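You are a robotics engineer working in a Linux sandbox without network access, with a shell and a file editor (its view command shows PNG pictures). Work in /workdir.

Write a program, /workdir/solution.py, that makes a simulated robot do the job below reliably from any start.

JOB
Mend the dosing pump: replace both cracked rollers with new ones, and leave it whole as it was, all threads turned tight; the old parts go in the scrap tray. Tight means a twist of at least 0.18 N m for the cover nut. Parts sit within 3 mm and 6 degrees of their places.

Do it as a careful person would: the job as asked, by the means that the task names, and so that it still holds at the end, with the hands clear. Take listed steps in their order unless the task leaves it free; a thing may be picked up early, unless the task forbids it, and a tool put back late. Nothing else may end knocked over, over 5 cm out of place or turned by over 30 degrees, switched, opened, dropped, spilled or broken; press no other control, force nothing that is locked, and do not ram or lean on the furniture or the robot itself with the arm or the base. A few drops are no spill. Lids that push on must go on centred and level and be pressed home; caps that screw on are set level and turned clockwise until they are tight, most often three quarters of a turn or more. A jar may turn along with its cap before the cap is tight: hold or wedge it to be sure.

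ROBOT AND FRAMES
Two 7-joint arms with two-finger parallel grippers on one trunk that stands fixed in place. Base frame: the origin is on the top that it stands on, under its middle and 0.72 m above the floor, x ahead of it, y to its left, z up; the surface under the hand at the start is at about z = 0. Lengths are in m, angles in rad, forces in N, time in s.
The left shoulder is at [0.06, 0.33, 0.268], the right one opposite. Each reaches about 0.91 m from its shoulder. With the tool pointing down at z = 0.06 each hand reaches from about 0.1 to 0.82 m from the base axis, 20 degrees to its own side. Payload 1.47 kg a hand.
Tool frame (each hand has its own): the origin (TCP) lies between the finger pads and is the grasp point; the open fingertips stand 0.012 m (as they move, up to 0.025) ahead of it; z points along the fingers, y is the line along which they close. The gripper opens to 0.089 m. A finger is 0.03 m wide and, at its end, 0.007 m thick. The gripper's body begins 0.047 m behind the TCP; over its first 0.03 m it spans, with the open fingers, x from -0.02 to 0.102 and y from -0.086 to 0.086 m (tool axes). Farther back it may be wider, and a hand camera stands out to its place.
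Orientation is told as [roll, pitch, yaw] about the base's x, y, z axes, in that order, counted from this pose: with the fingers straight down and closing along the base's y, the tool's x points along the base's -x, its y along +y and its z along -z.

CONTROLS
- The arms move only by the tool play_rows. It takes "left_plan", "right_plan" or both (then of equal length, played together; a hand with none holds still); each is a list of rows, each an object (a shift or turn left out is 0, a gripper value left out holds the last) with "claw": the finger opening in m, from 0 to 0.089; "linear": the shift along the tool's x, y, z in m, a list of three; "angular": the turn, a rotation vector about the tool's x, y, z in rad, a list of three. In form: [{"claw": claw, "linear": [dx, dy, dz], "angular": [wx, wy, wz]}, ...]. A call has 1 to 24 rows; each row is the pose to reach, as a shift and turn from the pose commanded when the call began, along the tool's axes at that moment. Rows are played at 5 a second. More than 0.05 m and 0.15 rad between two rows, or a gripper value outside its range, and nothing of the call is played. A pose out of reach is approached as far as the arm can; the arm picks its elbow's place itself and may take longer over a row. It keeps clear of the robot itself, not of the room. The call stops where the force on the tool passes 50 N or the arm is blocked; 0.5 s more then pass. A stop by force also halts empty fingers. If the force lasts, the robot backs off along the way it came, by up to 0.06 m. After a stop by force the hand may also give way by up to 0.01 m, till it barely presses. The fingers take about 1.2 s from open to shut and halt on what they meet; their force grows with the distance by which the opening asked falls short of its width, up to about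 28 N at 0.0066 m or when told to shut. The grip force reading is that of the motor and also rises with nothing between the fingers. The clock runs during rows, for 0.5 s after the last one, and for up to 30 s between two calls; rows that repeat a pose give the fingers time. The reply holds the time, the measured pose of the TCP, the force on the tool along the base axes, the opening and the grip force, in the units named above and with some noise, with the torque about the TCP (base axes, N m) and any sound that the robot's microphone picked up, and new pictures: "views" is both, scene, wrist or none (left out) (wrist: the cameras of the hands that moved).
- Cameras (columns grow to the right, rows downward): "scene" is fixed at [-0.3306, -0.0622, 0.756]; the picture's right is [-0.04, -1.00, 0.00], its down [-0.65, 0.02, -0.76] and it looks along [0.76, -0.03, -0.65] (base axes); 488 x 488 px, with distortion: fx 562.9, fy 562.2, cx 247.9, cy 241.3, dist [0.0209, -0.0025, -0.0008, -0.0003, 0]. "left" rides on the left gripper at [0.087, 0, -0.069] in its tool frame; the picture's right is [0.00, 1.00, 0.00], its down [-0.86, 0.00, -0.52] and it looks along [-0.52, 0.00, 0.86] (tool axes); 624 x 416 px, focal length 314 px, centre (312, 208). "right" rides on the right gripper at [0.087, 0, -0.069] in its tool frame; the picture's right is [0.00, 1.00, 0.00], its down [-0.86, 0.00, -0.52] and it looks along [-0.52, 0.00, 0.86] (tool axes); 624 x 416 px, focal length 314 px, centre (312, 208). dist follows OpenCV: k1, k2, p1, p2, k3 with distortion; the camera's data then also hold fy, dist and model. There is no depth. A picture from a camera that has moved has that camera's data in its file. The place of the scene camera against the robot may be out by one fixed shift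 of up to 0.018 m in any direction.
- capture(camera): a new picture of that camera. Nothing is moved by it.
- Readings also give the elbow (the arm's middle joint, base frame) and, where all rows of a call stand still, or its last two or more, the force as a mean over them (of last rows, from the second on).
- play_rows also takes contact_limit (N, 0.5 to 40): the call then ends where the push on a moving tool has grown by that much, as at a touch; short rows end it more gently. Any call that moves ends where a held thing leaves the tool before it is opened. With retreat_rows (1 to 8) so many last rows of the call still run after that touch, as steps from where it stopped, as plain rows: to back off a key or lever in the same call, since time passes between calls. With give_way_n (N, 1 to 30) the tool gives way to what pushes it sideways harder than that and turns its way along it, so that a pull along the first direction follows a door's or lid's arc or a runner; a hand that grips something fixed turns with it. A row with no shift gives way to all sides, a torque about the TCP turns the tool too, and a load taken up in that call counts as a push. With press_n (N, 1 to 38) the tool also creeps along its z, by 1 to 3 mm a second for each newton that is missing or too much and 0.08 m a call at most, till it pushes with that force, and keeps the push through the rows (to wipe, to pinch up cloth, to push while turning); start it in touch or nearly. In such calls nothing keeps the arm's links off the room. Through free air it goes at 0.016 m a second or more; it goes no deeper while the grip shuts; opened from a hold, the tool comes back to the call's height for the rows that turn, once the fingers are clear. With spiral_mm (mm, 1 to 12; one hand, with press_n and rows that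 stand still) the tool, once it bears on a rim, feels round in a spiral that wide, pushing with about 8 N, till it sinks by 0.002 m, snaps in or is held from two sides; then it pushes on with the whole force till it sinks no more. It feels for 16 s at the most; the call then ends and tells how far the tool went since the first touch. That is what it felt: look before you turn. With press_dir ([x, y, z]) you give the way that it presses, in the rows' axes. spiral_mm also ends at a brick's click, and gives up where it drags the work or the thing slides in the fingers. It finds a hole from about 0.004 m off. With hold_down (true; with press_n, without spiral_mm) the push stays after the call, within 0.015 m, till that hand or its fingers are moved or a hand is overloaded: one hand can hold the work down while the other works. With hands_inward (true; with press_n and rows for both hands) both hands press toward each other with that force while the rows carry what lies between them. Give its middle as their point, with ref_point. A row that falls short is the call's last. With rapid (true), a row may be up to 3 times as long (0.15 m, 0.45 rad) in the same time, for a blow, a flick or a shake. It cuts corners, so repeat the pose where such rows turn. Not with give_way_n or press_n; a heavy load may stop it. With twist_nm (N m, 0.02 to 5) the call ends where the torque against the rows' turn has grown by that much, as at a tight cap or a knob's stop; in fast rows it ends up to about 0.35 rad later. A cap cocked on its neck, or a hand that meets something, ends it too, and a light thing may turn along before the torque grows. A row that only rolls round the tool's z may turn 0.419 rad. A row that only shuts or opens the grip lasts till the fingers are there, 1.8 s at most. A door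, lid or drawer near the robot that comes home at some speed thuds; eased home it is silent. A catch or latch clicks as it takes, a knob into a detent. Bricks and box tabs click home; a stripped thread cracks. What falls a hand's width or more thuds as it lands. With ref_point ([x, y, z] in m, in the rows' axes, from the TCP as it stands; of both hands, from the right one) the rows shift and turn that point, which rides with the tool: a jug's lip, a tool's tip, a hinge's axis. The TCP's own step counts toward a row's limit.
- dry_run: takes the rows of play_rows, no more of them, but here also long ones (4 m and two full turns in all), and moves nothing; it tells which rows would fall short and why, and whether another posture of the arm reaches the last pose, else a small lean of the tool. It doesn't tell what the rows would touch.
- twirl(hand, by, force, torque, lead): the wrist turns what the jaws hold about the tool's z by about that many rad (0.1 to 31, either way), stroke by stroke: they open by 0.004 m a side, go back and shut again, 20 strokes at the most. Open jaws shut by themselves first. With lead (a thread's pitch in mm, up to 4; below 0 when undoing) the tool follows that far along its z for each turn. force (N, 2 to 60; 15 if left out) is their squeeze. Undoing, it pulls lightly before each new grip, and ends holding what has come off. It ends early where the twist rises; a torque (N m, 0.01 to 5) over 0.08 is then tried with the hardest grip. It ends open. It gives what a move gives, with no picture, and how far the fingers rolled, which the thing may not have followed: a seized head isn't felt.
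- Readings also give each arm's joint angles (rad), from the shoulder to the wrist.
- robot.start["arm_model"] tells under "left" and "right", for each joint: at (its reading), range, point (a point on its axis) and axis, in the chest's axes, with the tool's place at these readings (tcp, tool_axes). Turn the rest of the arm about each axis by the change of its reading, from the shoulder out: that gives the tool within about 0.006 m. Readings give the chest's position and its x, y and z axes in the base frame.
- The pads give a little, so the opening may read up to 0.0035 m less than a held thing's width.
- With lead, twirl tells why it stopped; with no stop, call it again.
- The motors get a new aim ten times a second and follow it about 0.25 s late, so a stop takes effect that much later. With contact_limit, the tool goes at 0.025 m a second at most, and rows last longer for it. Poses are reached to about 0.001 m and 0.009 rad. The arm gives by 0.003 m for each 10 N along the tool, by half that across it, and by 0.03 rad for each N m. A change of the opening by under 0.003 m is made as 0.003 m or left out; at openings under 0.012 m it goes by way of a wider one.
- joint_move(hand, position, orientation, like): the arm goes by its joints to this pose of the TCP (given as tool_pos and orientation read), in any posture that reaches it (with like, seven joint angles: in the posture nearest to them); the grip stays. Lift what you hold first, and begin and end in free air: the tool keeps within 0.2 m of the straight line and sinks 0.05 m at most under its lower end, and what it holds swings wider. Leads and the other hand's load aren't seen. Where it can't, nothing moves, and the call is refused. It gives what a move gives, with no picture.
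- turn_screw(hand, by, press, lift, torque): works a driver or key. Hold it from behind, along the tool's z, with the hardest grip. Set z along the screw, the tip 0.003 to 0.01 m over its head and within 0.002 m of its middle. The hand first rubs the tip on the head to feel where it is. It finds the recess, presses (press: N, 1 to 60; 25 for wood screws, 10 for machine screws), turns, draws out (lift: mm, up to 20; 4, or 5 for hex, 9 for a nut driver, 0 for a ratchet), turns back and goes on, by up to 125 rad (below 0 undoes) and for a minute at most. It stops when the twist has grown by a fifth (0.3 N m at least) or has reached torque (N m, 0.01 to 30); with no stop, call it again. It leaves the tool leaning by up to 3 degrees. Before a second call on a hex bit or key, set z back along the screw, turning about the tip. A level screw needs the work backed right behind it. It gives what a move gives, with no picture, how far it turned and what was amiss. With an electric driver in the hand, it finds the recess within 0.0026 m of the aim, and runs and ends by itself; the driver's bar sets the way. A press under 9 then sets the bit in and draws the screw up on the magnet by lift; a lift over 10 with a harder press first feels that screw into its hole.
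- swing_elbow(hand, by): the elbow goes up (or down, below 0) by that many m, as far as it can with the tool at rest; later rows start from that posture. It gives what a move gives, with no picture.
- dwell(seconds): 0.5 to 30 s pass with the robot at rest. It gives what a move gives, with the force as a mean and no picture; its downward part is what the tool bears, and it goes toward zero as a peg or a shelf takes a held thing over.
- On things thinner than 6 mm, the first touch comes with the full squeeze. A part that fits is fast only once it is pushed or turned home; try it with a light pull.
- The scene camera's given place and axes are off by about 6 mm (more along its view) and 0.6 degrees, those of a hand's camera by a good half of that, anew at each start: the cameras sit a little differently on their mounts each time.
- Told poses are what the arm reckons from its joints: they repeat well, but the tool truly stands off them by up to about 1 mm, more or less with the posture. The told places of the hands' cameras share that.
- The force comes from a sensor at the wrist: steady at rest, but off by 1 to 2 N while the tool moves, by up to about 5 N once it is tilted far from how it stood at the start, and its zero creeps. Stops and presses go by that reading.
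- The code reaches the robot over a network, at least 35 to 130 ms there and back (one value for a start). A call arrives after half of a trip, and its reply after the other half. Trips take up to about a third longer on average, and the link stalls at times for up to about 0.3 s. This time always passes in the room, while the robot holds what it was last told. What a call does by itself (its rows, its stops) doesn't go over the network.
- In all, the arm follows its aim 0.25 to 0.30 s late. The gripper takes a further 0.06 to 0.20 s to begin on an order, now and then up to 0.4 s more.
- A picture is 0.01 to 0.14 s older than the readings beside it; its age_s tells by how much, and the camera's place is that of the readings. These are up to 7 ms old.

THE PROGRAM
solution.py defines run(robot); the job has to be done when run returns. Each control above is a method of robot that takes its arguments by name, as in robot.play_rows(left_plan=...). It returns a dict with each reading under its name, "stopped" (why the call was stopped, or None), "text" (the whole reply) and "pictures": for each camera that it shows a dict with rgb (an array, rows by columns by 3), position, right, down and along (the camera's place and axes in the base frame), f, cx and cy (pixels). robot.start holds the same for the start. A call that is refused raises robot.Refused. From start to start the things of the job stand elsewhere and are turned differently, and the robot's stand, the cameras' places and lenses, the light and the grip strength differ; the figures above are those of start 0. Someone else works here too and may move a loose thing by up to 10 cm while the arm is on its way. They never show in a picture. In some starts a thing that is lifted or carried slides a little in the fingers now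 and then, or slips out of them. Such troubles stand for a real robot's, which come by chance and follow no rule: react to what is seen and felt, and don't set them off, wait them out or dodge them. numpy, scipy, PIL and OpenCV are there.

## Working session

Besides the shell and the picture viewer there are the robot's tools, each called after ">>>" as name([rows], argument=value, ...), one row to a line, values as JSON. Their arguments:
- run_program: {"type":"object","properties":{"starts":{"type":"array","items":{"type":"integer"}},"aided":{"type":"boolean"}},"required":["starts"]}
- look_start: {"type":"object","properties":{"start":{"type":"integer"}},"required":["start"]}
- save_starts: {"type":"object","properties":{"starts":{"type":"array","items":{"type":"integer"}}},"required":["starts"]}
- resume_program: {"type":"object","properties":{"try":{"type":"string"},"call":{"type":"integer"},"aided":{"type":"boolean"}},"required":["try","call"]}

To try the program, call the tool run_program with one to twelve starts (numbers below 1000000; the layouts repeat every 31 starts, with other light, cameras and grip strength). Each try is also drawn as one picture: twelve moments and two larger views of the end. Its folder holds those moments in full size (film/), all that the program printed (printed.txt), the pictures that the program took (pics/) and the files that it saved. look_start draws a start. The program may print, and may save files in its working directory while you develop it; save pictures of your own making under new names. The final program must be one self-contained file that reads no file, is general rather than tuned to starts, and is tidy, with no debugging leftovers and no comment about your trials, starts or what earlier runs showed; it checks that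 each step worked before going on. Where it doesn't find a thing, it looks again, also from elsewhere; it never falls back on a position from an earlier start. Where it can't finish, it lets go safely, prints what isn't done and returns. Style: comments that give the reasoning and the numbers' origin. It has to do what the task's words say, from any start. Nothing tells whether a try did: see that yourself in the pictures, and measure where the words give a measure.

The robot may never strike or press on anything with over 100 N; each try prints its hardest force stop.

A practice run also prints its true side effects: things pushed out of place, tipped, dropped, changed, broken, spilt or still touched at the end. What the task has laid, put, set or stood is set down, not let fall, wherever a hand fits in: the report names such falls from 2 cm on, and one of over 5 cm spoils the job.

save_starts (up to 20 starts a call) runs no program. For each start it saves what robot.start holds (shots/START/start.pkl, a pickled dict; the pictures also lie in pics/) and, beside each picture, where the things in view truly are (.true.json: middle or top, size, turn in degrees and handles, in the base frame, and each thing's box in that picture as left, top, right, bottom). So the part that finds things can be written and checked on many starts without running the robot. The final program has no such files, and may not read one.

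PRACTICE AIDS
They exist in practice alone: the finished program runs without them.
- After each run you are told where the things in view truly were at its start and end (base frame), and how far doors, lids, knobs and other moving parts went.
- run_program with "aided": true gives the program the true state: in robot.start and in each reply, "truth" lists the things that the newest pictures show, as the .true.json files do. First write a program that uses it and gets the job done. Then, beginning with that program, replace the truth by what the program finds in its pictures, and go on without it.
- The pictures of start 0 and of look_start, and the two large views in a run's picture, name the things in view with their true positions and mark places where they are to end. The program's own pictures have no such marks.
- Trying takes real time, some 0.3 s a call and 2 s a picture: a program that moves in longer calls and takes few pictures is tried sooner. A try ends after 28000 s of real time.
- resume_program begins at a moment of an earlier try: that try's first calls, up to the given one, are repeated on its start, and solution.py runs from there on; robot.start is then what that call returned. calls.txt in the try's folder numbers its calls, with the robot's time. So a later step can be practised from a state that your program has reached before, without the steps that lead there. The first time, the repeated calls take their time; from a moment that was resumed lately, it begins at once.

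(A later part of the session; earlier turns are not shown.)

```bash
cd /workdir && cat dev/vision.py dev/parts.py
```

```text
# ---------------------------------------------------------------- pictures

def turned(yaw):
    c, s = np.cos(yaw), np.sin(yaw)
    return np.array([[c, -s, 0], [s, c, 0], [0, 0, 1.0]])


def circle(radius, z, n=36):
    a = np.arange(n) * 2 * np.pi / n
    return np.column_stack([radius * np.cos(a), radius * np.sin(a), np.full(n, z)])


def cylinder(radius, height, bevel=0.001):
    """Rim points of an upright cylinder whose top centre is the origin."""
    return np.vstack([circle(radius - bevel, 0), circle(radius, -bevel), circle(radius, -height)])


def block(half_x, half_y, height, bevel=0.001):
    """Corner points of a block whose top centre is the origin."""
    signs = [(1, 1), (1, -1), (-1, -1), (-1, 1)]
    layers = [(bevel, bevel, 0.0)] + [(a, b, z) for z in (-bevel, -height) for a, b in ((bevel, 0), (0, bevel))]
    return np.array([[sx * (half_x - a), sy * (half_y - b), z] for a, b, z in layers for sx, sy in signs])


def skin(sections, count=6, rounding=0.0):
    """Rings of points, 7 mm apart, round a body whose cross-sections are (z, x from, x to, y from, y to)."""
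    sections = np.array(sorted(sections), float)
    levels = np.union1d(np.arange(sections[0, 0], sections[-1, 0], 0.007).round(4), sections[:, 0])
    x0, x1, y0, y1 = (np.interp(levels, sections[:, 0], sections[:, k])[:, None] for k in range(1, 5))
    ring = np.array([(a, b) for a in np.linspace(-1, 1, count) for b in np.linspace(-1, 1, count) if 1 in (abs(a), abs(b))])
    a, b = (ring * (1 - rounding + rounding / np.linalg.norm(ring, axis=1, keepdims=True)) + 1).T / 2
    return np.dstack([x0 + a * (x1 - x0), y0 + b * (y1 - y0), levels[:, None] + 0 * a])


def disc(radius):
    return cv2.getStructuringElement(cv2.MORPH_ELLIPSE, (2 * radius + 1,) * 2)


def blurred(image, sigma):
    return cv2.GaussianBlur(image, (0, 0), sigma)


def ring_values(image, radius):
    """For each pixel the image's twelve values on a ring round it, least first."""
    return np.sort([np.roll(image, tuple(np.round(p[:2]).astype(int)), (0, 1)) for p in circle(radius, 0, 12)], axis=0)


def peaks(image, least):
    """The pixels (column, row) of an image's peaks, highest first."""
    found = (image > least) & (image == cv2.dilate(image, np.ones((15, 15), np.uint8)))
    return np.argwhere(found)[np.argsort(-image[found]), ::-1]


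# Edges are sought in differences of channels: blur moves no edge in these.
TINTS = {"dark": (-1 / 3, -1 / 3, -1 / 3), "white": (1 / 3, 1 / 3, 1 / 3), "red": (1, -0.5, -0.5),
         "green": (-0.25, 1, -0.25), "blue": (-0.5, -0.5, 1), "brown": (0, 1, -1)}


def weights(tint):
    """The channels' weights for how much of a colour a pixel has or, for "not green" and the like, lacks."""
    return np.array(TINTS[tint.split()[-1]]) * (-1 if tint.startswith("not ") else 1)


def white_balance(picture):
    """Channel gains that take the cast out: what is bright here (bench, card, robot) is grey or white."""
    rgb = np.asarray(picture["rgb"], np.float32)[::4, ::4, :3].reshape(-1, 3)
    rgb = rgb[rgb.max(1) < 250] + 1
    bright = rgb[rgb.min(1) > np.percentile(rgb.min(1), 55)]
    return (1 / np.median(bright / bright.mean(1, keepdims=True), axis=0)).astype(np.float32)


class View:
    """A picture of the hand's camera. `mount` (shift and turn, camera axes) corrects the told camera pose."""

    def __init__(self, picture, gains, mount, fingers=()):
        self.rgb = np.asarray(picture["rgb"], np.float32)[..., :3] * gains
        self.soft, self.light = blurred(self.rgb, 0.7), self.rgb.mean(2)
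        self.told_place = np.array(picture["position"], float)
        self.told_axes = Rot.from_matrix(np.column_stack([picture[k] for k in ("right", "down", "along")])).as_matrix()
        self.focal = float(picture["f"])
        self.centre = np.array([picture["cx"], picture["cy"]], float)
        self.set_mount(mount)
        self.open = ~self.covered(fingers, 4)

    def set_mount(self, mount):
        self.place = self.told_place + self.told_axes @ mount[:3]
        self.axes = self.told_axes @ Rot.from_rotvec(mount[3:]).as_matrix()

    def project(self, points):
        local = (np.asarray(points, float) - self.place) @ self.axes
        return local[..., :2] / np.maximum(local[..., 2:], 0.01) * self.focal + self.centre

    def on_plane(self, pixel, z):
        """Where the rays through these pixels meet the level plane at height z."""
        flat = (np.asarray(pixel, float) - self.centre) / self.focal
        ray = np.concatenate([flat, np.ones_like(flat[..., :1])], -1) @ self.axes.T
        return self.place + ray * (z - self.place[2]) / np.minimum(ray[..., 2:], -1e-3)

    def inside(self, pixel, border=2):
        rows, columns = self.rgb.shape[:2]
        return ((pixel >= border) & (pixel <= np.array([columns, rows]) - 1 - border)).all(-1)

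    def covered(self, bodies, margin):
        """The mask of the pixels that these convex bodies (arrays of points) cover."""
        mask = np.zeros(self.rgb.shape[:2], np.uint8)
        for points in bodies:
            hull = cv2.convexHull(self.project(points).round().astype(np.int32))
            cv2.fillConvexPoly(mask, hull, 1)
            cv2.polylines(mask, [hull], True, 1, 2 * margin + 1)
        return mask > 0

    def sample(self, image, pixel):
        """The image's values at pixels given as an array of (rows, columns, 2); 0 outside of it."""
        return cv2.remap(np.asarray(image, np.float32), np.clip(pixel, -1e4, 1e4).astype(np.float32), None, cv2.INTER_LINEAR)

    def at_points(self, image, points):
        return self.sample(image, self.project(np.reshape(points, (1, -1, 3))))[0]

    def background(self, image):
        """The median of a channel over a quarter of the picture's width round each pixel, without the fingers."""
        filled = np.clip(np.where(self.open, image, np.median(image[self.open])), 0, 255).astype(np.uint8)
        small = cv2.resize(filled, None, fx=0.125, fy=0.125, interpolation=cv2.INTER_AREA)
        return cv2.resize(cv2.medianBlur(small, 21), image.shape[::-1]).astype(np.float32)

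    def mask(self, colour):
        """The pixels of a colour, by ratios of channels, so that the exposure does not matter.

        Blue to green is 2 on the handle and 1.2 on the mat; red to green is 3.4 on cap and tray
        and 1.6 on an old roller; a nut has half the blue of the mat or bench round it.
        """
        r, g, b = np.moveaxis(blurred(self.rgb, 0.8) + 3, -1, 0)
        if colour in ("dark", "black"):
            grey = np.maximum(np.abs(b - r), np.abs(g - r)) < 0.15 * b + 6
            return grey & (b < (0.8 if colour == "dark" else 0.5) * self.background(b))
        return {"blue": (b > 1.6 * g) & (b > 2.2 * r),
                "red": (r > 2 * g) & (r > 2 * b),
                "green": (g > 1.5 * r) & (g > 1.25 * b),
                "brown": (r > 1.25 * g) & (r < 2.4 * g) & (g > 1.2 * b),
                "mat": (b > 1.22 * r) & (b < 2.2 * r) & (b > 1.08 * g) & (g > r),
                "white": (b < 1.2 * r) & (r < 1.2 * b) & (g < 1.15 * r) & (r < 1.15 * g)}[colour]

    def bare_bench(self):
        """The pixels that look like bare mat or top, and those of them that surely are: they border on the mat.

        Shadows change by under 3 % a pixel, edges by more. A white card is half again as bright as the top.
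        """
        light = blurred(self.light, 1.3) + 10
        smooth = self.open & (cv2.dilate(np.hypot(*np.gradient(np.log(light))), disc(1)) < 0.03)
        mat = cv2.morphologyEx((self.mask("mat") & smooth).astype(np.uint8), cv2.MORPH_OPEN, disc(3)) > 0
        grey = self.mask("white") & smooth & (light < 255)
        border = grey & (cv2.dilate(mat.astype(np.uint8), disc(14)) > 0)
        if not border.any():
            return mat | grey, mat
        grey &= light < 1.25 * np.median(light[border])
        labels = cv2.connectedComponents(grey.astype(np.uint8), connectivity=4)[1]
        touch = np.bincount(labels[border & grey], minlength=labels.max() + 1)
        return mat | grey, mat | (grey & (touch[labels] > 30))

    def blobs(self, mask, least):
        """Pixel lists (column, row) of the mask's connected patches, largest first."""
        _, labels, stats, _ = cv2.connectedComponentsWithStats((mask & self.open).astype(np.uint8))
        order = [k for k in 1 + np.argsort(-stats[1:, 4]) if stats[k, 4] >= least]
        return [np.argwhere(labels == k)[:, ::-1].astype(float) for k in order[:25]]


OUTLINE_POINTS = 80


def outline_edges(view, shape, place, axes, tint, reach):
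    """Looks for the edge of a convex shape up to `reach` pixels from where it should be; with no tint, for any change.

    Returns the outline's points (in the shape's frame), the pixels found for them, the outward
    normals, and how many of the outline's points were in sight.
    """
    pixel = view.project(place + shape @ axes.T)
    hull = cv2.convexHull(pixel.astype(np.float32), returnPoints=False)[:, 0]
    corners = pixel[hull]
    sides = np.roll(corners, -1, 0) - corners
    lengths = np.linalg.norm(sides, axis=1) + 1e-9
    ends = np.cumsum(lengths)
    along = (np.arange(OUTLINE_POINTS) + 0.5) * ends[-1] / OUTLINE_POINTS
    side = np.searchsorted(ends, along)
    share = ((along - ends[side] + lengths[side]) / lengths[side])[:, None]
    points = shape[hull[side]] * (1 - share) + shape[np.roll(hull, -1)[side]] * share
    normals = sides[side][:, ::-1] * [1, -1] / lengths[side, None]
    start = view.project(place + points @ axes.T)
    normals *= np.sign(((start - corners.mean(0)) * normals).sum(1))[:, None]
    steps = np.arange(-reach - 1.5, reach + 1.51, 0.5)
    profile = view.sample(view.soft, start[:, None] + steps[None, :, None] * normals[:, None])
    fall = profile[:, :-4] - profile[:, 4:]
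    fall = fall @ weights(tint) if tint else np.linalg.norm(fall, axis=2) / np.sqrt(3)
    steps = steps[2:-2]
    # Of two edges on a line the nearer one wins unless the other is far stronger.
    best = np.clip(np.argmax(fall * np.exp(-0.5 * (steps / reach) ** 2), axis=1), 1, len(steps) - 2)
    a, b, c = (fall[np.arange(len(best)), best + k] for k in (-1, 0, 1))
    offset = steps[best] + 0.5 * np.clip(0.5 * (a - c) / np.minimum(a - 2 * b + c, -1e-3), -1, 1)
    in_sight = view.inside(start, reach + 2) & (view.sample(view.open, start[None])[0] > 0.5)
    good = in_sight & (b > max(4.0, 0.2 * np.percentile(b, 70)))
    return points[good], (start + offset[:, None] * normals)[good], normals[good], in_sight.sum()


def edge_misses(view, edges, place, axes):
    points, pixel, normals, _ = edges
    return ((view.project(place + points @ axes.T) - pixel) * normals).sum(1)


# ---------------------------------------------------------------- the parts and how they are found

TIP = 0.025  # how far the nearly shut fingertips stand ahead of the TCP
MAT = 0.003  # the mat's thickness


class Kind:
    """A kind of thing. Its place is the centre of its top, its heading that of its length.

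    half: half length and width of what is seen and gripped (one number: a radius); height: of that;
    hold: the TCP's height over the top in a grip; base: half length, half width and height of a
    body under it; holes: their places along its length, and radii; blind: whether it has a hole in
    its underside alone. The sizes are those of this pump model, in m.
    """

    def __init__(self, colour, half, height, hold=0.0, base=None, holes=(), blind=False):
        self.colour, self.height, self.hold, self.base, self.blind = colour, height, hold, base, blind
        self.ways_up = (1,) if blind or base else (1, -1)
        self.round = np.isscalar(half)
        self.half = np.broadcast_to(half, 2).astype(float)
        self.width = 2 * self.half[1]
        self.tall = height + (base[2] if base else 0)
        self.radius = half if self.round else float(np.hypot(*(base or half)[:2]))
        self.shape = cylinder(half, height) if self.round else block(*half, height)
        # Its outside, which must not hit anything on the way.
        x, y = (base or self.half)[:2]
        self.skin = skin([(-self.tall, -x, x, -y, y), (-height if base else 0, -x, x, -y, y)], 9, self.round).reshape(-1, 3)
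        self.outlines = [(self.shape, colour)]
        self.face = [(circle(half, 0) if self.round else block(*half, 0, 0), None)]
        self.face += [(circle(radius, 0) + [along, 0, 0], "dark") for along, radius in holes]
        if holes:  # a white side has the grey of the bench, a green one lies in shadow; top and holes always stand out
            self.outlines = [(circle(half, 0) if self.round else block(*half, 0, 0), colour)]
            self.outlines += [(circle(radius, 0) + [along, 0, 0], "not " + colour) for along, radius in holes]


# Each hold leaves the fingertips 1 to 3 mm over what lies under the part or, for a roller, beside it.
NUT = Kind("dark", 0.013, 0.018, hold=0.010, blind=True)
COVER = Kind("blue", (0.0275, 0.006), 0.016, hold=0.012, base=(0.063, 0.074, 0.058))
CAP = Kind("red", 0.009, 0.013, hold=0.014, blind=True)
BAR = Kind("green", (0.030, 0.010), 0.010, hold=0.0165, holes=[(-0.0205, 0.0031), (0, 0.0046), (0.0205, 0.0031)])
OLD_ROLLER = Kind("brown", 0.009, 0.024, hold=0.0125)
NEW_ROLLER = Kind("white", 0.009, 0.024, hold=0.0125, holes=[(0, 0.0038)])
TRAY = Kind("red", (0.075, 0.060), 0.030)


class Sighting:
    """Where a thing was seen; share is the part of its outline that lay on an edge of the picture."""

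    def __init__(self, top, yaw, share):
        self.top, self.yaw, self.share = top, yaw, share


def settle(view, kind, top, yaw, reaches=(7, 4, 3)):
    """Slides and turns the model at its height until its outlines lie on the picture's edges."""
    start = x = np.array([top[0], top[1], yaw] + [0.0] * len(kind.outlines))
    # Weak pulls fix what the edges leave free. Each outline may be a little fat or thin all round.
    pulls = np.array([30, 30, 1e3 if kind.round else 1] + [2] * len(kind.outlines))
    for reach in reaches:
        edges = [outline_edges(view, shape, at(x, top[2]), turned(x[2]), tint, reach) for shape, tint in kind.outlines]

        def misses(x):
            return np.concatenate([edge_misses(view, found, at(x, top[2]), turned(x[2])) + fat
                                   for found, fat in zip(edges, x[3:])])

        x = least_squares(lambda x: np.concatenate([misses(x), (x - start) * pulls]), x, loss="soft_l1",
                          f_scale=reach / 6, x_scale=[1e-3, 1e-3, 1e-2] + [1] * len(edges)).x
    in_sight = sum(max(found[3], 0.5 * OUTLINE_POINTS) for found in edges)
    return Sighting(at(x, top[2]), x[2], (np.abs(misses(x)) < 1.0).sum() / in_sight)


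def mat_share(view, kind, place):
    """How much of the floor round a thing's foot is the blue mat rather than the grey bench."""
    ring = at(place, 0) + circle(kind.radius + 0.008, 0)
    mat, grey = (view.at_points(view.mask(colour), ring).sum() for colour in ("mat", "white"))
    return mat / max(mat + grey, 1)


def ring_places(view):
    """Where a white ring of a roller's size, with a dark bore and darker round it, lies at a roller's height."""
    top = NEW_ROLLER.tall + MAT / 2
    steps = np.arange(-0.33, 0.33, 0.001)
    middle = view.on_plane(view.centre - [0, 60], top)
    grid = np.dstack(np.meshgrid(middle[0] + steps, middle[1] + steps, [top]))
    pixel = view.project(grid)
    light = np.log(blurred(view.sample(view.light, pixel), 0.8) + 10)
    ring, outside = ring_values(light, 6.3), ring_values(light, 13)
    score = np.minimum(0.5 * (ring[1] - blurred(light, 1.0)), ring[4] - outside[8])
    score *= (view.sample(view.open & view.mask("white"), pixel) > 0.5) & view.inside(pixel, 6)
    return [grid[row, column] for column, row in peaks(score, 0.04)[:8]]


def sightings(view, kind, floor=None):
    """All things of a kind that stand on the bench in this picture; floor is the height under them, if it is known."""
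    guesses = []
    if kind is NEW_ROLLER:
        guesses = [(place, 0.0) for place in ring_places(view)]
    else:
        top = kind.tall + MAT / 2
        # On the mat a nut's top may shine; on the brighter bench its shadow is dark as well.
        colours = ("dark", "black") if kind is NUT else (kind.colour,)
        for pixels in (blob for colour in colours for blob in view.blobs(view.mask(colour), 25)):
            flat = view.on_plane(pixels, top - kind.height / 2)[:, :2]
            box = cv2.boxPoints(cv2.minAreaRect((flat * 1000).astype(np.float32))) / 1000
            length = max(box[1] - box[0], box[2] - box[1], key=np.linalg.norm)
            place, yaw = at(box.mean(0), top), np.arctan2(length[1], length[0])
            area = cv2.contourArea(cv2.convexHull(view.project(place + kind.shape @ turned(yaw).T).astype(np.float32)))
            if 0.5 * area < len(pixels) < 1.5 * area:
                guesses.append((place, yaw))
    found = []
    for place, yaw in guesses:
        # A pixel covers more ground from afar; the search must not jump to the next edge of a small thing.
        pixels_across = kind.width * view.focal / np.linalg.norm(place - view.place)
        reaches = np.clip(pixels_across * np.array([0.12, 0.07, 0.04]), 2, 10)
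        under = MAT * (mat_share(view, kind, place) > 0.33) if floor is None else floor  # the thing hides some of the mat
        top = view.on_plane(view.project(place), kind.tall + under)
        seen = settle(view, kind, top, yaw, reaches)
        if seen.share > (0.8 if kind is NEW_ROLLER else 0.55):  # bolts and print make 0.75 of a roller's outline
            found.append(seen)
    return found
```

```bash
cd /workdir && cat dev/astray.py dev/bench.py
```

```text
# ---------------------------------------------------------------- parts that lie anyhow

class Lie(NamedTuple):
    """How a part lies: the middle of what is seen of it, its axes, and how well that suits the pictures (up to 2)."""

    middle: np.ndarray
    axes: np.ndarray
    merit: float = 0.0

    @property
    def tilt(self):
        return np.arccos(np.clip(self.axes[2, 2], -1, 1))

    def points(self, shape, kind):
        """The points of a shape whose origin is the centre of the part's top."""
        return self.middle + (shape + [0, 0, kind.height / 2]) @ self.axes.T

    def upside_down(self):
        return self._replace(axes=self.axes * [1, -1, -1])

    def facing(self, view):
        """The cosine between the part's top and the way to the camera."""
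        return self.axes[:, 2] @ (view.place - self.middle) / np.linalg.norm(view.place - self.middle)


def likeness(view, kind):
    """For each pixel, from 0 to 1, how much it has the part's colour."""
    if kind is not NEW_ROLLER:
        return view.mask(kind.colour).astype(np.float32)
    light = np.log(view.light + 10)  # its lit side is a fifth brighter than the bench, at the least
    return view.mask("white") * np.clip(6 * (light - np.log(view.background(view.light) + 10)), 0, 1)


def patches(view, kind, distance):
    """For each pixel, how much it is the middle of a patch of the part's colour and size that stands by itself."""
    scale = view.focal / distance
    image = blurred(likeness(view, kind) * view.open, 0.5 * scale * np.sqrt(kind.half.prod()))
    return image - ring_values(image, 1.8 * scale * kind.half[0])[9]


def attitudes(kind):
    """Ways that a part may lie, close enough together for a fit to get from one of them to the truth."""
    yaws = lambda count: np.arange(count) * np.pi / count
    if kind.round:
        angles = [(0, 0)] + [(np.pi / 2, yaw) for yaw in yaws(6)] + [(0.7, 2 * yaw) for yaw in yaws(4)]
    else:
        angles = [(tilt, yaw) for tilt in (0, np.pi / 2) for yaw in yaws(8)]
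    return [Rot.from_euler("xz", pair).as_matrix() for pair in angles]


class Examination:
    """Works out how a part lies from some pictures of it."""

    def __init__(self, views, kind):
        self.views, self.kind = views, kind
        self.images = [blurred(likeness(view, kind), 1.5) for view in views]

    def nestled(self, lie):
        """The lie, shifted by up to 12 mm so that most of the body has the part's colour."""
        steps = np.linspace(-0.012, 0.012, 9)
        shifts = np.stack(np.meshgrid(steps, steps, steps), -1).reshape(-1, 3)
        points = shifts[:, None] + 0.1 * lie.middle + 0.9 * lie.points(self.kind.shape[::3], self.kind)
        score = sum(view.sample(image, view.project(points)).mean(1) for view, image in zip(self.views, self.images))
        return lie._replace(middle=lie.middle + shifts[np.argmax(score - 10 * np.linalg.norm(shifts, axis=1))])

    def filled(self, lie):
        """How much more of the part's colour lies within its outline than in a band round it."""
        shares, body = [], [lie.points(self.kind.shape, self.kind)]
        for view, image in zip(self.views, self.images):
            inner, outer = view.covered(body, 0), view.covered(body, 6)
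            shares.append((2 * image[inner].sum() - image[outer].sum()) / max(inner.sum(), 1))
        return np.mean(shares)

    def fitted(self, lie, reaches):
        """Shifts and turns the model freely until its outline, and that of an end in sight, lie on the pictures' edges."""
        kind, half = self.kind, np.array([0, 0, self.kind.height / 2])
        moved = lambda x: (lie.middle + x[:3], Rot.from_rotvec(x[3:]).as_matrix() @ lie.axes)
        for reach in reaches:
            edges = []
            for view in self.views:
                outlines, facing = [(kind.shape + half, None)], lie.facing(view)
                if abs(facing) > 0.3:
                    outlines += [(shape + np.sign(facing) * half, tint) for shape, tint in kind.face]
                edges += [(view, outline_edges(view, shape, lie.middle, lie.axes, tint, reach)) for shape, tint in outlines]
            misses = lambda pose: np.concatenate([edge_misses(view, found, *pose) for view, found in edges])
            x = least_squares(lambda x: np.concatenate([misses(moved(x)), x * [100, 100, 100, 3, 3, 3]]), np.zeros(6),
                              loss="soft_l1", f_scale=reach / 6, x_scale=[1e-3] * 3 + [0.1] * 3, max_nfev=8).x
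            lie = Lie(*moved(x))
        share = (np.abs(misses(lie[:2])) < 1.0).sum() / sum(max(found[3], 0.5 * OUTLINE_POINTS) for _, found in edges)
        return lie._replace(merit=share + self.filled(lie))

    def best(self, starts, reach):
        """The best lie that fits from these starts lead to; they may be off by `reach` pixels."""
        merit = lambda lie: lie.merit
        rough = sorted((self.fitted(lie, (reach, 0.6 * reach)) for lie in starts), key=merit)
        return max((self.fitted(lie, (max(0.5 * reach, 3), 3, 3)) for lie in rough[-4:]), key=merit)

    def hollow(self, lie):
        """From 1 if the top shows a dark hole in its middle to -1 if it is plain; 0 if it is not in sight."""
        votes = [0.0]
        for view in self.views:
            if lie.facing(view) > 0.2:
                middle, rim = (view.at_points(view.light + 5, lie.points(circle(radius, 0), self.kind))
                               for radius in (0.002, 0.7 * self.kind.radius))
                votes.append(np.clip(5 * (0.8 - np.percentile(middle, 30) / np.median(rim)), -1, 1))
        return max(votes, key=abs)

    def top_up(self, lie):
        """Gives the name of top to the closed end of a nut or cap, and to the upper side of any other part."""
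        if self.kind.blind:
            wrong = self.hollow(lie) > self.hollow(lie.upside_down())
        else:
            wrong = lie.axes[2, 2] < 0
        return lie.upside_down() if wrong else lie


# ---------------------------------------------------------------- the pump

class Pump:
    """The pump's frame: its origin lies between the studs, u runs along them and v toward the closed end."""

    STUD, ROTOR, PIN = 0.062, 0.010, 0.0205  # the studs' u, the rotor's v, the roller pins' u
    WALL = 0.39  # its bench stands against a wall, this far behind it
    # The fixed pieces as (u, v, half length, half width, top), mirrored in u: housing, feet, hose tails, tube block,
    # the tube with its wall in four pieces, rotor shaft, pins and studs.
    PIECES = [(0, 0, 0.077, 0.074, 0.051), (0, 0, 0.100, 0.012, 0.012), (0.053, -0.083, 0.005, 0.010, 0.032),
              (0, -0.046, 0.040, 0.007, 0.075), (0.037, -0.012, 0.008, 0.040, 0.070), (0.030, 0.033, 0.008, 0.009, 0.070),
              (0.019, 0.043, 0.008, 0.008, 0.070), (0, 0.047, 0.014, 0.008, 0.070), (0, ROTOR, 0.004, 0.004, 0.096),
              (PIN, ROTOR, 0.003, 0.003, 0.086), (STUD, 0, 0.006, 0.006, 0.121)]

    def __init__(self, place, yaw):
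        self.place, self.yaw = np.array(place[:2], float), float(yaw)

    def point(self, u, v, z):
        return at(self.place + u * unit(self.yaw) + v * unit(self.yaw + np.pi / 2), z)

    def local(self, p):
        return (np.asarray(p)[..., :2] - self.place) @ turned(self.yaw)[:2, :2]

    def from_wall(self, points):
        return self.WALL - self.local(points)[..., 1]

    def owns(self, place):
        """Whether a place lies on the pump's own stretch of the bench; on either side of it lie other jobs' things."""
        u, v = self.local(place)
        return -0.65 < u < 0.25 and abs(v) < self.WALL

    def marks(self):
        """What shows best on the closed pump, as (kind, top, heading): the two nuts and the cover's handle."""
        return [(NUT, self.point(-self.STUD, 0, 0.127), 0.0), (NUT, self.point(self.STUD, 0, 0.127), 0.0),
                (COVER, self.point(0, 0, 0.125), self.yaw + np.pi / 2)]

    def facing(self, views):
        """Above 0 if the frame is the right way round: the black wall bends at +v, the white tube block lies at -v."""
        wall = [(0.044 * np.cos(a), self.ROTOR + 0.044 * np.sin(a), 0.0615) for a in np.linspace(0.6, np.pi - 0.6, 15)]
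        tube_block = [(u, -0.0455, 0.075) for u in np.linspace(-0.034, 0.034, 15)]
        score = 0.0
        for view in views:
            light = np.log(view.light + 10)
            for points, sign in ((wall, -1), (tube_block, 1)):
                sides = [np.array([self.point(u, way * v, z) for u, v, z in points]) for way in (1, -1)]
                if all(view.inside(view.project(side)).all() for side in sides):
                    # Glare on the cover only brightens, so the darker part of the line tells.
                    here, opposite = (np.percentile(view.at_points(light, side), 30) for side in sides)
                    score += sign * (here - opposite)
        return score


def fit_pump(views, pump, mount, mount_play, reaches):
    """Fits the pump's frame, and the camera's mount within `mount_play` times its usual error, to the marks' outlines.

    Seen from opposite sides, an error of the mount shifts the pump in opposite ways; so the two can be told apart.
    Returns the pump, the mount and the least share of a mark's outline that was found.
    """
    x = np.concatenate([pump.place, [pump.yaw], mount, [0.0, 0.0]])
    spread = mount_play * np.array([0.003] * 3 + [0.006] * 3)
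    for reach in reaches:
        edges = []
        for view in views:
            view.set_mount(x[3:9])
            edges.append([outline_edges(view, kind.shape, top, turned(yaw), kind.colour, reach)
                          for kind, top, yaw in Pump(x, x[2]).marks()])

        def by_mark(x):
            for view in views:
                view.set_mount(x[3:9])
            return [np.concatenate([edge_misses(view, found[k], top, turned(yaw)) for view, found in zip(views, edges)])
                    + x[9 + (kind is COVER)] for k, (kind, top, yaw) in enumerate(Pump(x, x[2]).marks())]

        x = least_squares(lambda x: np.concatenate(by_mark(x) + [2 * (x[3:9] - mount) / spread, x[9:]]), x, loss="soft_l1",
                          f_scale=reach / 6, x_scale=[1e-3, 1e-3, 1e-2, *spread / 3, 1, 1]).x
    share = min((np.abs(misses) < 1.5).sum() for misses in by_mark(x)) / (OUTLINE_POINTS * len(views))
    return Pump(x, x[2]), x[3:9], share


def spot_pump(view):
    """The closed pump, roughly and perhaps the wrong way round: a blue handle with a black nut on either side."""
    for pixels in view.blobs(view.mask("blue"), 60)[:3]:
        flat = view.on_plane(pixels, 0.117)[:, :2]
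        spreads, ways = np.linalg.eigh(np.cov(flat.T))
        if not 0.04 < np.sqrt(12 * spreads[1]) < 0.08:  # the length of a strip with that spread
            continue
        light = blurred(view.rgb[..., 2], 3)
        guesses = [Pump(flat.mean(0), np.arctan2(ways[1, 0], ways[0, 0]) + d) for d in np.linspace(-0.4, 0.4, 17)]
        guess = min(guesses, key=lambda p: view.at_points(light, [p.point(u, 0, 0.12) for u in (-p.STUD, p.STUD)]).sum())
        pump, _, share = fit_pump([view], guess, np.zeros(6), 0.3, (7, 4, 3))
        if share > 0.45:
            return pump
    return None


# ---------------------------------------------------------------- what is in the way

# The hand in the tool frame, as the other hand's camera shows it. A finger's y counts from its pad. Knuckles and
# camera are drawn out backward, to take in the room that they sweep on the last 45 mm of the way to a grip.
FINGER = skin([(TIP, -0.015, 0.015, 0, 0.008), (0.008, -0.015, 0.015, 0, 0.012), (-0.008, -0.016, 0.016, 0, 0.018),
               (-0.025, -0.017, 0.017, 0, 0.026), (-0.041, -0.013, 0.013, 0, 0.052), (-0.09, -0.012, 0.012, 0, 0.052)])
PALM = np.vstack([piece.reshape(-1, 3) for piece in (
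    skin([(-0.047, -0.024, 0.024, -0.052, 0.052), (-0.06, -0.027, 0.027, -0.057, 0.057),
          (-0.16, -0.04, 0.04, -0.05, 0.05), (-0.22, -0.05, 0.05, -0.05, 0.05)], 9, 0.6),
    skin([(-0.064, 0.088, 0.101, -0.016, 0.016), (-0.08, 0.068, 0.111, -0.016, 0.016),
          (-0.13, 0.036, 0.112, -0.016, 0.016)], 5),
    skin([(-0.081, -0.059, -0.03, -0.019, 0.019), (-0.16, -0.059, -0.03, -0.019, 0.019)], 4))])


def fingers(opening):
    return [(FINGER + [0, opening / 2, 0]) * [1, side, 1] for side in (-1, 1)]


def finger_bodies(opening):
    """What the hand's camera sees of the fingers, as convex pieces in the tool frame."""
    return [rings[k:k + 2].reshape(-1, 3) for rings in fingers(opening) for k in range(len(rings) - 1)
            if rings[k, 0, 2] > -0.05]


def hand_points(opening):
    return np.vstack([finger.reshape(-1, 3) for finger in fingers(opening)] + [PALM])


class Solid:
    """An upright block with rounded corners that reaches from the bench up to `top`."""

    def __init__(self, top, yaw, half, rounding=0.0):
        self.top, self.yaw, self.half, self.rounding = np.array(top, float), yaw, np.array(half[:2], float), rounding

    @property
    def height(self):
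        return self.top[2]

    def beside(self, points):
        """Level distance of points from its sides; below 0 inside."""
        out = np.abs((points[..., :2] - self.top[:2]) @ turned(self.yaw)[:2, :2]) - self.half + self.rounding
        return np.linalg.norm(np.maximum(out, 0), axis=-1) + np.minimum(out.max(-1), 0) - self.rounding

    def distance(self, points):
        beside, above = self.beside(points), points[..., 2] - self.top[2]
        return np.hypot(np.maximum(beside, 0), np.maximum(above, 0)) + np.minimum(np.maximum(beside, above), 0)

    def corners(self):
        return self.top + block(*self.half, self.top[2], 0) @ turned(self.yaw).T


class BenchMap:
    """The bench round the robot in 5 mm cells: where it was seen bare, and where something unknown stands."""

    CELL, LOW, HIGH = 0.005, np.array([-0.2, -0.7]), np.array([0.9, 0.8])
    height = 0.28  # that of the highest thing on it

    def __init__(self, views, solids, pump):
        xs, ys = (np.arange(low, high, self.CELL) for low, high in zip(self.LOW, self.HIGH))
        self.cells = np.dstack(np.meshgrid(xs, ys, [0.0]))
        seen, plain, bare = np.zeros((3,) + self.cells.shape[:2], bool)
        for view in views:
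            pixel = view.project(self.cells)
            sight = view.open & ~view.covered([solid.corners() for solid in solids], 5)
            valid = view.inside(pixel, 5) & (view.sample(sight, pixel) > 0.9)
            valid &= np.linalg.norm(self.cells - view.place, axis=2) < 0.7
            seen |= valid
            for cells, pixels in zip((plain, bare), view.bare_bench()):
                cells |= valid & (view.sample(pixels, pixel) > 0.9)
        # Thin lines, as the mat's edge, and specks are no obstacle.
        coarse = lambda mask, how: cv2.morphologyEx(mask.astype(np.uint8), how, disc(4)) > 0
        free, clutter = coarse(bare, cv2.MORPH_CLOSE), coarse(seen & ~plain, cv2.MORPH_OPEN)
        self.even_room, self.room, self.in_clutter = self.depth(bare), self.depth(free), self.depth(clutter)
        # Behind the pump stands the leaflet, whose blank margin looks like bench: there only the surely bare counts as free.
        doubtful = (pump.local(self.cells)[..., 1] > 0.1) & ~free
        doubtful &= np.min([solid.beside(self.cells) for solid in solids], axis=0) > 0.03
        unknown = clutter | coarse(doubtful, cv2.MORPH_OPEN)
        self.in_unknown = self.depth(unknown) - self.depth(~unknown)

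    def depth(self, mask):
        return cv2.distanceTransform(mask.astype(np.uint8), cv2.DIST_L2, 5) * self.CELL

    def least_under(self, image, foot):
        """For each cell, the image's least value under a solid that stands there."""
        count = int(np.hypot(*foot.half) / self.CELL) + 1
        steps = np.arange(-count, count + 1) * self.CELL
        return cv2.erode(image.astype(np.float32), (foot.beside(np.dstack(np.meshgrid(steps, steps))) < 0).astype(np.uint8))

    def look_up(self, image, points):
        index = np.round((np.asarray(points)[..., :2] - self.LOW) / self.CELL).astype(int)
        return image[np.clip(index[..., 1], 0, image.shape[0] - 1), np.clip(index[..., 0], 0, image.shape[1] - 1)]

    def distance(self, points):
        """Distance from unknown things, taken to rise twice as steeply as they go in (a propped card: 1.4)."""
        slope = (points[..., 2] - 0.02 - 2 * self.look_up(self.in_unknown, points)) / np.sqrt(5)
        return np.maximum(slope, points[..., 2] - self.height)
```

```bash
cd /workdir && sed -n 1,400p dev/flow.py
```

```text
# ---------------------------------------------------------------- the hand among the things

HOVER = 0.045  # from this far short of a grip the camera sees the part clear of the fingers
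LEAD = 0.001  # the pitch of the studs' thread
THREAD = 0.006  # how far a nut screws down from where it first sits on its stud
HUB = np.array([0.27, 0.0, 0.3])  # in front of the trunk either hand has room to turn


def heading(axes):
    return np.arctan2(axes[1, 0], axes[0, 0])


class Part:
    """A thing of the job. `seat` is its place in the pump.

    `where` is "pump", "bench" (standing on it), "astray" (known to lie anyhow else), "lost", "hand" or "tray".
    """

    def __init__(self, name, kind, top, yaw, where, seat=None, rise=0.0):
        self.name, self.kind, self.top, self.yaw, self.where = name, kind, np.array(top, float), yaw, where
        self.seat, self.seat_yaw = seat, yaw
        self.rise = rise  # how far it must rise from its seat to be 8 mm clear of its pin, shaft or stud
        # Of the last grip: the opening, its top's place and its axes in the tool frame, the hand's lean (pitch, roll)
        # that has it most nearly upright, its heading less the hand's at that lean, whether the grip suits the pump,
        # and whether the part lay overturned before.
        self.width, self.offset, self.held_axes = kind.width, np.zeros(3), UPRIGHT
        self.lean, self.turn, self.true_grip, self.overturned = (0.0, 0.0), 0.0, False, False
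        self.floor = None  # the height that it stands on, known while it is where the hand put it
        self.spot = None  # the room kept for it on the bench
        self.lie, self.in_vain = None, []  # how a search last found it, and where the fingers then did not
        self.missed = False  # whether a look from over the grip has failed to show it since it was last moved

    def stand(self, top, yaw):
        if not self.kind.round:  # its ends look alike; it has turned the lesser way
            self.yaw += wrap(2 * (yaw - self.yaw)) / 2
        self.top, self.where = top, "bench"

    @property
    def place(self):
        return self.lie.middle if self.where == "astray" else self.top

    def lose(self):
        """Neither camera nor fingers have found it where it was thought to be."""
        if self.where == "astray":
            self.in_vain.append(self.lie.middle)
        self.where, self.missed = "lost", True

    def note_grip(self, pose, width):
        kind, axes = self.kind, turned(self.yaw)
        if self.where == "astray":  # of two like ends the top is the one that the hand can better turn upward
            lies = (self.lie, self.lie.upside_down())[:len(kind.ways_up)]
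            lie = min(lies, key=lambda lie: best_lean(pose.axes.T @ lie.axes[:, 2])[1])
            self.top, axes = lie.points(np.zeros(3), kind), lie.axes
        self.width, self.offset, self.held_axes = width, pose.axes.T @ (self.top - pose.place), pose.axes.T @ axes
        self.offset[1] = self.held_axes[1, 2] * kind.height / 2  # the jaws centre it
        self.lean = (0.0, 0.0) if kind is OLD_ROLLER else best_lean(self.held_axes[:, 2])[0]  # scrap need not stand
        self.turn = heading(Pose(None, 0.0, *self.lean).axes @ self.held_axes)
        self.true_grip = self.where != "astray" and np.hypot(*self.lean) < 0.1
        self.where, self.in_vain, self.overturned = "hand", [], axes[2, 2] < np.cos(0.5)

    def held_points(self):
        return self.offset + self.kind.skin @ self.held_axes.T

    def solids(self):
        kind = self.kind
        if self.where in ("hand", "lost", "astray"):
            return []
        if kind is TRAY:  # four walls, 3 mm thick
            axes, (a, b) = turned(self.yaw), kind.half
            return [Solid(self.top + axes @ [x, y, 0], self.yaw, half) for s in (-1, 1)
                    for x, y, half in ((s * (a - 0.002), 0, (0.002, b)), (0, s * (b - 0.002), (a, 0.002)))]
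        solids = [Solid(self.top, self.yaw, kind.half, kind.radius if kind.round else 0)]
        return solids + ([Solid(self.top - [0, 0, kind.height], self.yaw, kind.base)] if kind.base else [])


# The leans (pitch, roll) at which neither camera nor palm touches the bench before the fingers do.
LEANS = [(pitch / 20, roll / 20) for pitch in range(-13, 21) for roll in range(-10, 11)]
UP_AT_LEAN = np.array([Pose(None, 0.0, *lean).axes[2] for lean in LEANS])


def best_lean(up):
    """The lean that has this direction of the tool frame most nearly upward, and the angle that is left."""
    best = np.argmax(UP_AT_LEAN @ up)
    return LEANS[best], np.arccos(min(UP_AT_LEAN[best] @ up, 1))


def grip_pose(kind, top, yaw, pitch=0.0, shift=0.0):
    """The pose that grips a standing part `shift` off the fingers' middle; None if under 5 mm of it is held.

    The fingertips go to their usual depth, or less deep if a leaning finger's corner would touch the bench.
    """
    depth = min(TIP - kind.hold, kind.tall - 0.015 * abs(np.sin(pitch)) - 0.0015)
    if depth - shift * np.tan(pitch) < 0.005:
        return None
    return Pose(top + at(shift * unit(yaw), -depth), yaw, pitch).backed(TIP)


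def any_grips(kind, lie):
    """Grips on a part that lies anyhow, as (width, [(pose, cost), ...]). The cheapest let a lean of the hand stand it up."""
    floor = min(lie.points(kind.skin, kind)[:, 2].min(), 0.007)  # no floor is higher than the tray's
    turns = [(spin, 0) for spin in range(0, 360, 15 if kind.round else 90)]
    # The cover's plate lets the fingers come from straight above only, and 13 mm down its handle.
    turns, tips = (turns, [0]) if kind.base else (turns + [(0, 90), (0, -90)], range(0, 360, 10))
    depths, grips = (0.008, 0.005, 0.002, -0.002)[bool(kind.base):], {}
    for (spin, sideways), tip in product(turns, tips):
        tool = Rot.from_euler("yxz", [tip, sideways, spin], degrees=True).as_matrix() @ UPRIGHT  # in the part's frame
        lean = Pose.of(None, lie.axes @ tool)
        width = round(np.ptp(kind.shape @ tool[:, 1]), 3)
        if not (-0.65 <= lean.pitch <= 1.0 and abs(lean.roll) <= 0.5 and width < 0.065):
            continue
        release, left = min((best_lean(way * tool[2]) for way in kind.ways_up), key=lambda found: found[1])
        up, hand = Pose(None, 0.0, *release).axes[2], hand_points(width + 0.018)
        body = (kind.skin + [0, 0, kind.height / 2]) @ tool
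        for shift, depth in product((0, -0.007, 0.007), depths):
            middle = np.array([shift, 0, TIP - depth])  # the part's, in the tool frame
            pose, bite = lean.moved_to(lie.middle - lean.axes @ middle), depth + abs(tool[2, 2]) * kind.height / 2
            if bite > 0.004 and (pose.place[2] + hand @ lean.axes[2]).min() > floor + 0.0012:
                # Let go up to 0.25 rad off the upright, or a few mm high, it still comes to stand.
                fall = max(((middle + body) @ up).min() - (hand @ up).min(), 0)
                cost = 0.06 * max(left - 0.25, 0) + 0.5 * fall + 0.3 * (abs(shift) + abs(width - kind.width))
                grips.setdefault(width, []).append((pose, cost - 2 * min(bite, 0.01)))
    return sorted(grips.items(), key=lambda item: min(cost for _, cost in item[1]))


class Hand:
    """The working hand with its camera, and what it knows of the things round it."""

    def __init__(self, robot):
        self.robot, self.arm, self.other = robot, Arm(robot, "left"), Arm(robot, "right")
        self.pump = self.map = self.held = self.came_from = None
        self.parts, self.felt = [], []  # the latter: solids for what the hand has met unforeseen
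        # The feet of both arms and the mast between them.
        self.trunk = [Solid(at(place, 0.6), 0, (r, r), r) for place, r in
                      ((self.arm.shoulder, 0.063), (self.other.shoulder, 0.063), ((0, 0), 0.05))]

    def look(self):
        arm, pose = self.arm, self.arm.pose
        picture = self.robot.capture(camera=arm.side)["pictures"][arm.side]
        if arm.gains is None:
            arm.gains = white_balance(picture)
        return View(picture, arm.gains, arm.mount, [pose.place + body @ pose.axes.T for body in finger_bodies(arm.width)])

    def solids(self, skip=None):
        pump = self.pump
        pieces = Pump.PIECES if pump else []
        fixed = [Solid(pump.point(side, v, top), pump.yaw, half) for u, v, *half, top in pieces for side in {u, -u}]
        return fixed + self.felt + [solid for part in self.parts if part is not skip for solid in part.solids()]

    def outside(self, opening):
        """Points on the hand and on its load, in the tool frame."""
        return np.vstack([hand_points(opening)] + ([self.held.held_points()] if self.held else []))

    def room(self, poses, outside, skip=None):
        """For each pose: how far, up to 4 cm, these points of the tool stay from known things, unknown things and the trunk."""
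        points = np.array([pose.place + outside @ pose.axes.T for pose in poses])
        lowest = points[..., 2].min(0)
        return [np.min([thing.distance(points[:, lowest < thing.height + 0.04]).min(1, initial=0.04) for thing in things]
                       + [np.full(len(poses), 0.04)], axis=0)
                for things in (self.solids(skip), [self.map] if self.map else [], self.trunk)]

    def ranked(self, choices, opening, part=None, least=0.0015):
        """Of (pose, cost) pairs at a part the poses that touch nothing: first the roomy, upright and easy to reach."""
        arm = self.arm
        choices = [(pose, cost) for pose, cost in choices if pose]
        if not choices:
            return []
        poses, costs = zip(*choices)
        known, unknown, trunk = self.room(poses, self.outside(opening), part)
        wrists = np.abs([arm.wrist_for(pose) for pose in poses])
        stretch = np.array([np.linalg.norm(arm.within_reach(pose).place - pose.place) for pose in poses])
        # The robot keeps the flange 0.2 m from the arm's own shoulder axis and 0.12 m from the other's.
        flanges = np.array([pose.backed(0.12).place[:2] for pose in poses])
        own, foreign = (np.linalg.norm(flanges - shoulder, axis=1) for shoulder in (arm.shoulder, self.other.shoulder))
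        score = (np.minimum(known, 0.015) + 0.5 * np.minimum(unknown, 0.035) + 0.3 * np.minimum(trunk, 0.025)
                 + np.minimum(trunk, 0.008) + 0.4 * np.minimum(own, 0.23) + 0.4 * np.minimum(foreign, 0.14) - stretch
                 - 0.02 * np.array([np.hypot(pose.pitch, pose.roll) for pose in poses])
                 - 0.0005 * wrists - 0.03 * np.maximum(wrists - 2.4, 0))
        # The map errs on the safe side by 2 cm, and by more where a part is seen to lie in what it takes for a thing.
        slack = 0.02 - (min(self.map.distance(at(part.place, 0)), 0) if part and part is not self.held else 0)
        # Wrist and camera stand out 0.11 m from the fingers' line. The dry run has the last word near the trunk.
        wall = self.pump.from_wall(np.array([[pose.place, pose.backed(0.25).place] for pose in poses])).min(1)
        possible = ((known > least) & (unknown > -slack) & (trunk > -0.008) & (wall > 0.11)
                    & (stretch < 0.012) & (own > 0.16) & (foreign > 0.1))
        return [poses[k] for k in np.argsort(np.array(costs) - score) if possible[k]]

    def level_leg(self, start, end, least, outside):
        """The stops of a level way between two poses, at the lowest height from `least` up that leaves 2 cm of room."""
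        arm = self.arm
        for height in least + np.arange(0, 0.4, 0.015):
            first, last = (arm.within_reach(pose.at_height(height)) for pose in (start, end))
            poses = arm.path([first, last], 0.015, 0.15)[len(arm.path([first], 0.015, 0.15)) - 1:]
            if np.min(self.room(poses, outside)[:2]) > 0.02:
                return [first, first, last, last]  # the arm lags and would cut a corner, so each is given twice
        return None

    def routes(self, goal, opening):
        """Ways to a pose as lists of stops: up, across and down."""
        arm, here = self.arm, self.arm.aimed
        outside = self.outside(max(opening, arm.width))[::3]
        wrists = (np.clip(arm.wrist, -WRIST_END, WRIST_END), arm.wrist_for(goal))
        # A way round leads farther from the trunk, where the hand has room to turn; out of a corner it leads back as it came.
        middle = (here.place + goal.place) / 2
        detours = [[], [arm.with_wrist(middle + [0.07, 0, 0], np.mean(wrists))], [here.moved_to(HUB), goal.moved_to(HUB)]]
        detours += [[self.came_from]] if self.came_from else []
        detours += [[arm.with_wrist(place, wrist) for wrist in wrists] for place in (HUB, middle + [0.14, 0, 0])]
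        for detour in detours:
            if self.pump and any(self.pump.from_wall(pose.place) < 0.15 for pose in detour):
                continue
            ends, least = [here] + detour + [goal], [here.place[2]] + [0.06] * len(detour) + [goal.place[2]]
            legs = [self.level_leg(ends[k], ends[k + 1], max(least[k:k + 2]), outside) for k in range(len(ends) - 1)]
            if all(legs):
                yield sum(legs, []) + [goal]

    def find_way(self, poses, back, opening):
        trials = 0
        for pose in poses[:15] + poses[15::1 + len(poses) // 40]:  # the best are much alike, so a sample of the rest follows
            for stops in self.routes(pose.backed(back), opening or 0):
                trials += 1
                all_the_way, gets_there = self.arm.trial(stops + [pose])
                if all_the_way:
                    try:
                        if self.go(stops, opening):
                            raise Failure("the %s arm was stopped on its way" % self.arm.side)
                    except NoWay:  # the dry run passed by a hair; the next pose gets its ways from here
                        break
                    if np.linalg.norm(stops[-4].place - stops[-3].place) > 0.05:
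                        self.came_from = stops[-4]
                    return pose
                if not gets_there:
                    break
            if trials > 80:
                break
        raise NoWay("the %s arm has no way there" % self.arm.side)

    def approach(self, poses, back, opening=None):
        """Goes to `back` short of the first of these poses that the arm can get to, and returns that pose."""
        arm = self.arm
        if poses:
            arm.mend_posture()
        try:
            return self.find_way(poses, back, opening)
        except NoWay:
            if not poses or abs(arm.joints[2]) < 0.4:
                raise
        # In a corner the elbow has no room to rise. In the open it has, and with the elbow up more can be reached.
        self.find_way([arm.with_wrist(HUB, wrist) for wrist in (0, 1.5, -1.5)], 0, opening)
        arm.mend_posture(0)
        return self.find_way(poses, back, opening)

    def withdraw(self):
        """Takes the hand up, clear of the work."""
        arm = self.arm
        self.approach([arm.within_reach(arm.aimed.at_height(max(arm.aim[2], HUB[2]))), arm.with_wrist(HUB, 0)], 0)

    def go(self, stops, opening=None, **options):
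        stopped = self.arm.follow(stops, opening, **options)
        self.check_load()
        return stopped

    def check_load(self):
        """The jaws are told to shut, so they close in when the part is gone."""
        part = self.held
        if part and self.arm.width < part.width - 0.005:
            self.held, part.where, part.missed = None, "lost", False
            part.top, part.yaw = at(self.arm.aim, part.kind.tall), self.arm.pose.yaw + part.turn
            raise Failure("the %s slipped out of the fingers" % part.name)

    def lower(self, pose, force, slack=0.004):
        """Goes to the pose until something is touched; returns how far short of it the hand is."""
        for limit in (force, force + 2):  # the reading swings by 2 N in motion, so an early stop is tried once more
            stopped = self.go([pose], step=0.005, contact_limit=limit)
            short = (pose.place - self.arm.pose.place) @ pose.axes[:, 2]
            if not stopped or short < slack:
                break
        return short

    def back_off(self, distance, **options):
        return self.go([self.arm.aimed.backed(distance)], **options)

    def lower_round(self, part, pose):
        """Takes the open fingers down on both sides of a part."""
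        if self.lower(pose, 4) > 0.004:
            self.back_off(HOVER, step=0.015)
            if part.where != "pump":
                part.lose()
            raise Failure("something is in the way of the fingers at the " + part.name)

    def close_on(self, part, width=None):
        width = width or part.kind.width
        closed = self.arm.grip(0)
        if abs(closed - width) > 0.0035:  # the pads give by that much
            self.arm.grip(max(closed, width) + 0.012)
            self.back_off(HOVER, step=0.015)
            part.lose()
            raise Failure("the fingers closed to %.1f mm, which is not the %s" % (closed * 1000, part.name))
        part.note_grip(self.arm.pose, width)
        self.held = part

    def let_go(self, where):
        part, pose = self.held, self.arm.pose
        self.held, part.where, part.missed = None, where, False
        part.top, part.yaw = pose.place + pose.axes @ part.offset, pose.yaw + part.turn
        self.arm.grip(part.width + 0.013)
        self.back_off(HOVER, step=0.015)

    def park(self, arm):
        """Takes a hand far from the line of the mat, but not toward the wall."""
        pump = self.pump
        lane = np.array([pump.point(u, 0, 0)[:2] for u in np.arange(-0.4, 0.11, 0.05)])
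        places = [arm.shoulder + reach * unit(angle) for reach in (0.26, 0.32, 0.38) for angle in np.radians(range(-45, 46, 10))]
        places.sort(key=lambda p: 9 * max(0.13 - pump.from_wall(p), 0) - np.linalg.norm(lane - p, axis=1).min())
        # The right shoulder bulges toward the work unless it is flipped; that swing needs room behind.
        flip = arm.side == "right" and pump.local(arm.shoulder)[1] < 0.1
        for place in places[:4]:
            try:
                arm.mend_posture()
                arm.follow([arm.within_reach(Pose(at(arm.aim, 0.43), arm.aimed.yaw)),
                            arm.with_wrist(at(place, 0.43), np.clip(arm.wrist, -2.2, 2.2))], step=0.045)
                if flip:
                    arm.repose(at(place, 0.43), flipped=True)
                if not flip or abs(arm.joints[2]) > 2:
                    return
            except (Failure, self.robot.Refused):
                continue
        print("The %s arm could not be put quite out of the way." % arm.side)

    def change_hands(self):
        with suppress(NoWay):
            self.withdraw()
        self.park(self.arm)
        self.arm, self.other, self.came_from = self.other, self.arm, None
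        self.arm.mend_posture()


# ---------------------------------------------------------------- getting to know the bench

class Surveyor(Hand):
    """Finds the things of the job, and finds them again."""

    def __init__(self, robot):
        super().__init__(robot)
        self.tray = None
        self.views = []
        self.main_arm = self.arm

    def look_down_on(self, place, height=0.36):
        """A picture from nearly straight over a place, or from as near to that as trunk and reach let the hand come."""
        arm, pump = self.arm, self.pump
        if pump and pump.from_wall(place) < 0.2:  # the leaning wrist needs that much
            place = pump.point(pump.local(place)[0], Pump.WALL - 0.2, 0)
        away = np.array([max(place[0], 0.23), place[1]]) - arm.shoulder
        place = at(arm.shoulder + away * max(0.28 / np.linalg.norm(away), 1), height)
        poses = [arm.within_reach(Pose(place, yaw, 0.45)) for yaw in (0, 0.5, -0.5, 1.0, np.pi)]
        self.approach([pose for pose in poses if abs(arm.wrist_for(pose)) < 3.0], 0, None if self.held else 0.04)
        return self.look()

    def look_closely(self, part, place):
        """Up to three close pictures of a place, from sides at least 0.5 rad apart and with nothing in front of it."""
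        # The place comes to lie a little over the picture's middle, clear of the fingers.
        camera, sight = np.array([0.087, 0, -0.069]), np.array([-0.42, 0, 0.907])
        views, sides = [], []
        for _ in range(3):
            choices = []
            for yaw, pitch, extra in product(np.radians(range(0, 360, 20)), (0, 0.45), (0, 0.07)):
                pose, distance = Pose(place, yaw, pitch), 0.17 + part.kind.radius + extra
                side = -pose.axes @ sight
                if all(side @ other < np.cos(0.5) for other in sides):
                    hidden = self.clearance(place + np.arange(0.02, 0.2, 0.01)[:, None] * side, part).min() < 0.005
                    pose = pose.moved_to(place - pose.axes @ camera + distance * side)
                    choices.append((pose, 0.1 * extra + 0.02 * hidden + 0.001 * abs(self.arm.wrist_for(pose) - self.arm.wrist)))
            try:
                sides.append(-self.approach(self.ranked(choices, 0.04, least=0.012), 0, 0.04).axes @ sight)
            except NoWay:
                break
            views.append(self.look())
        return views

    def looks(self, places, height=0.36):
        """Pictures from over those of the places that the hand can get to, one by one."""
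        for place in places:
            try:
                yield self.look_down_on(place, height)
            except NoWay:
                continue

    def find_pump(self, lookouts):
        self.go([Pose(at(self.arm.aim, max(self.arm.aim[2], 0.38)), self.arm.aimed.yaw)])
        self.views = []
        for view in self.looks(lookouts, 0.38):
            self.views.append(view)
            pump = spot_pump(view)
            facing = pump.facing(self.views) if pump else 0
            if abs(facing) > 0.3:
                self.pump = Pump(pump.place, pump.yaw + np.pi * (facing < 0))
                return
        raise Failure("the pump is not to be seen")

    def measure_pump(self):
```

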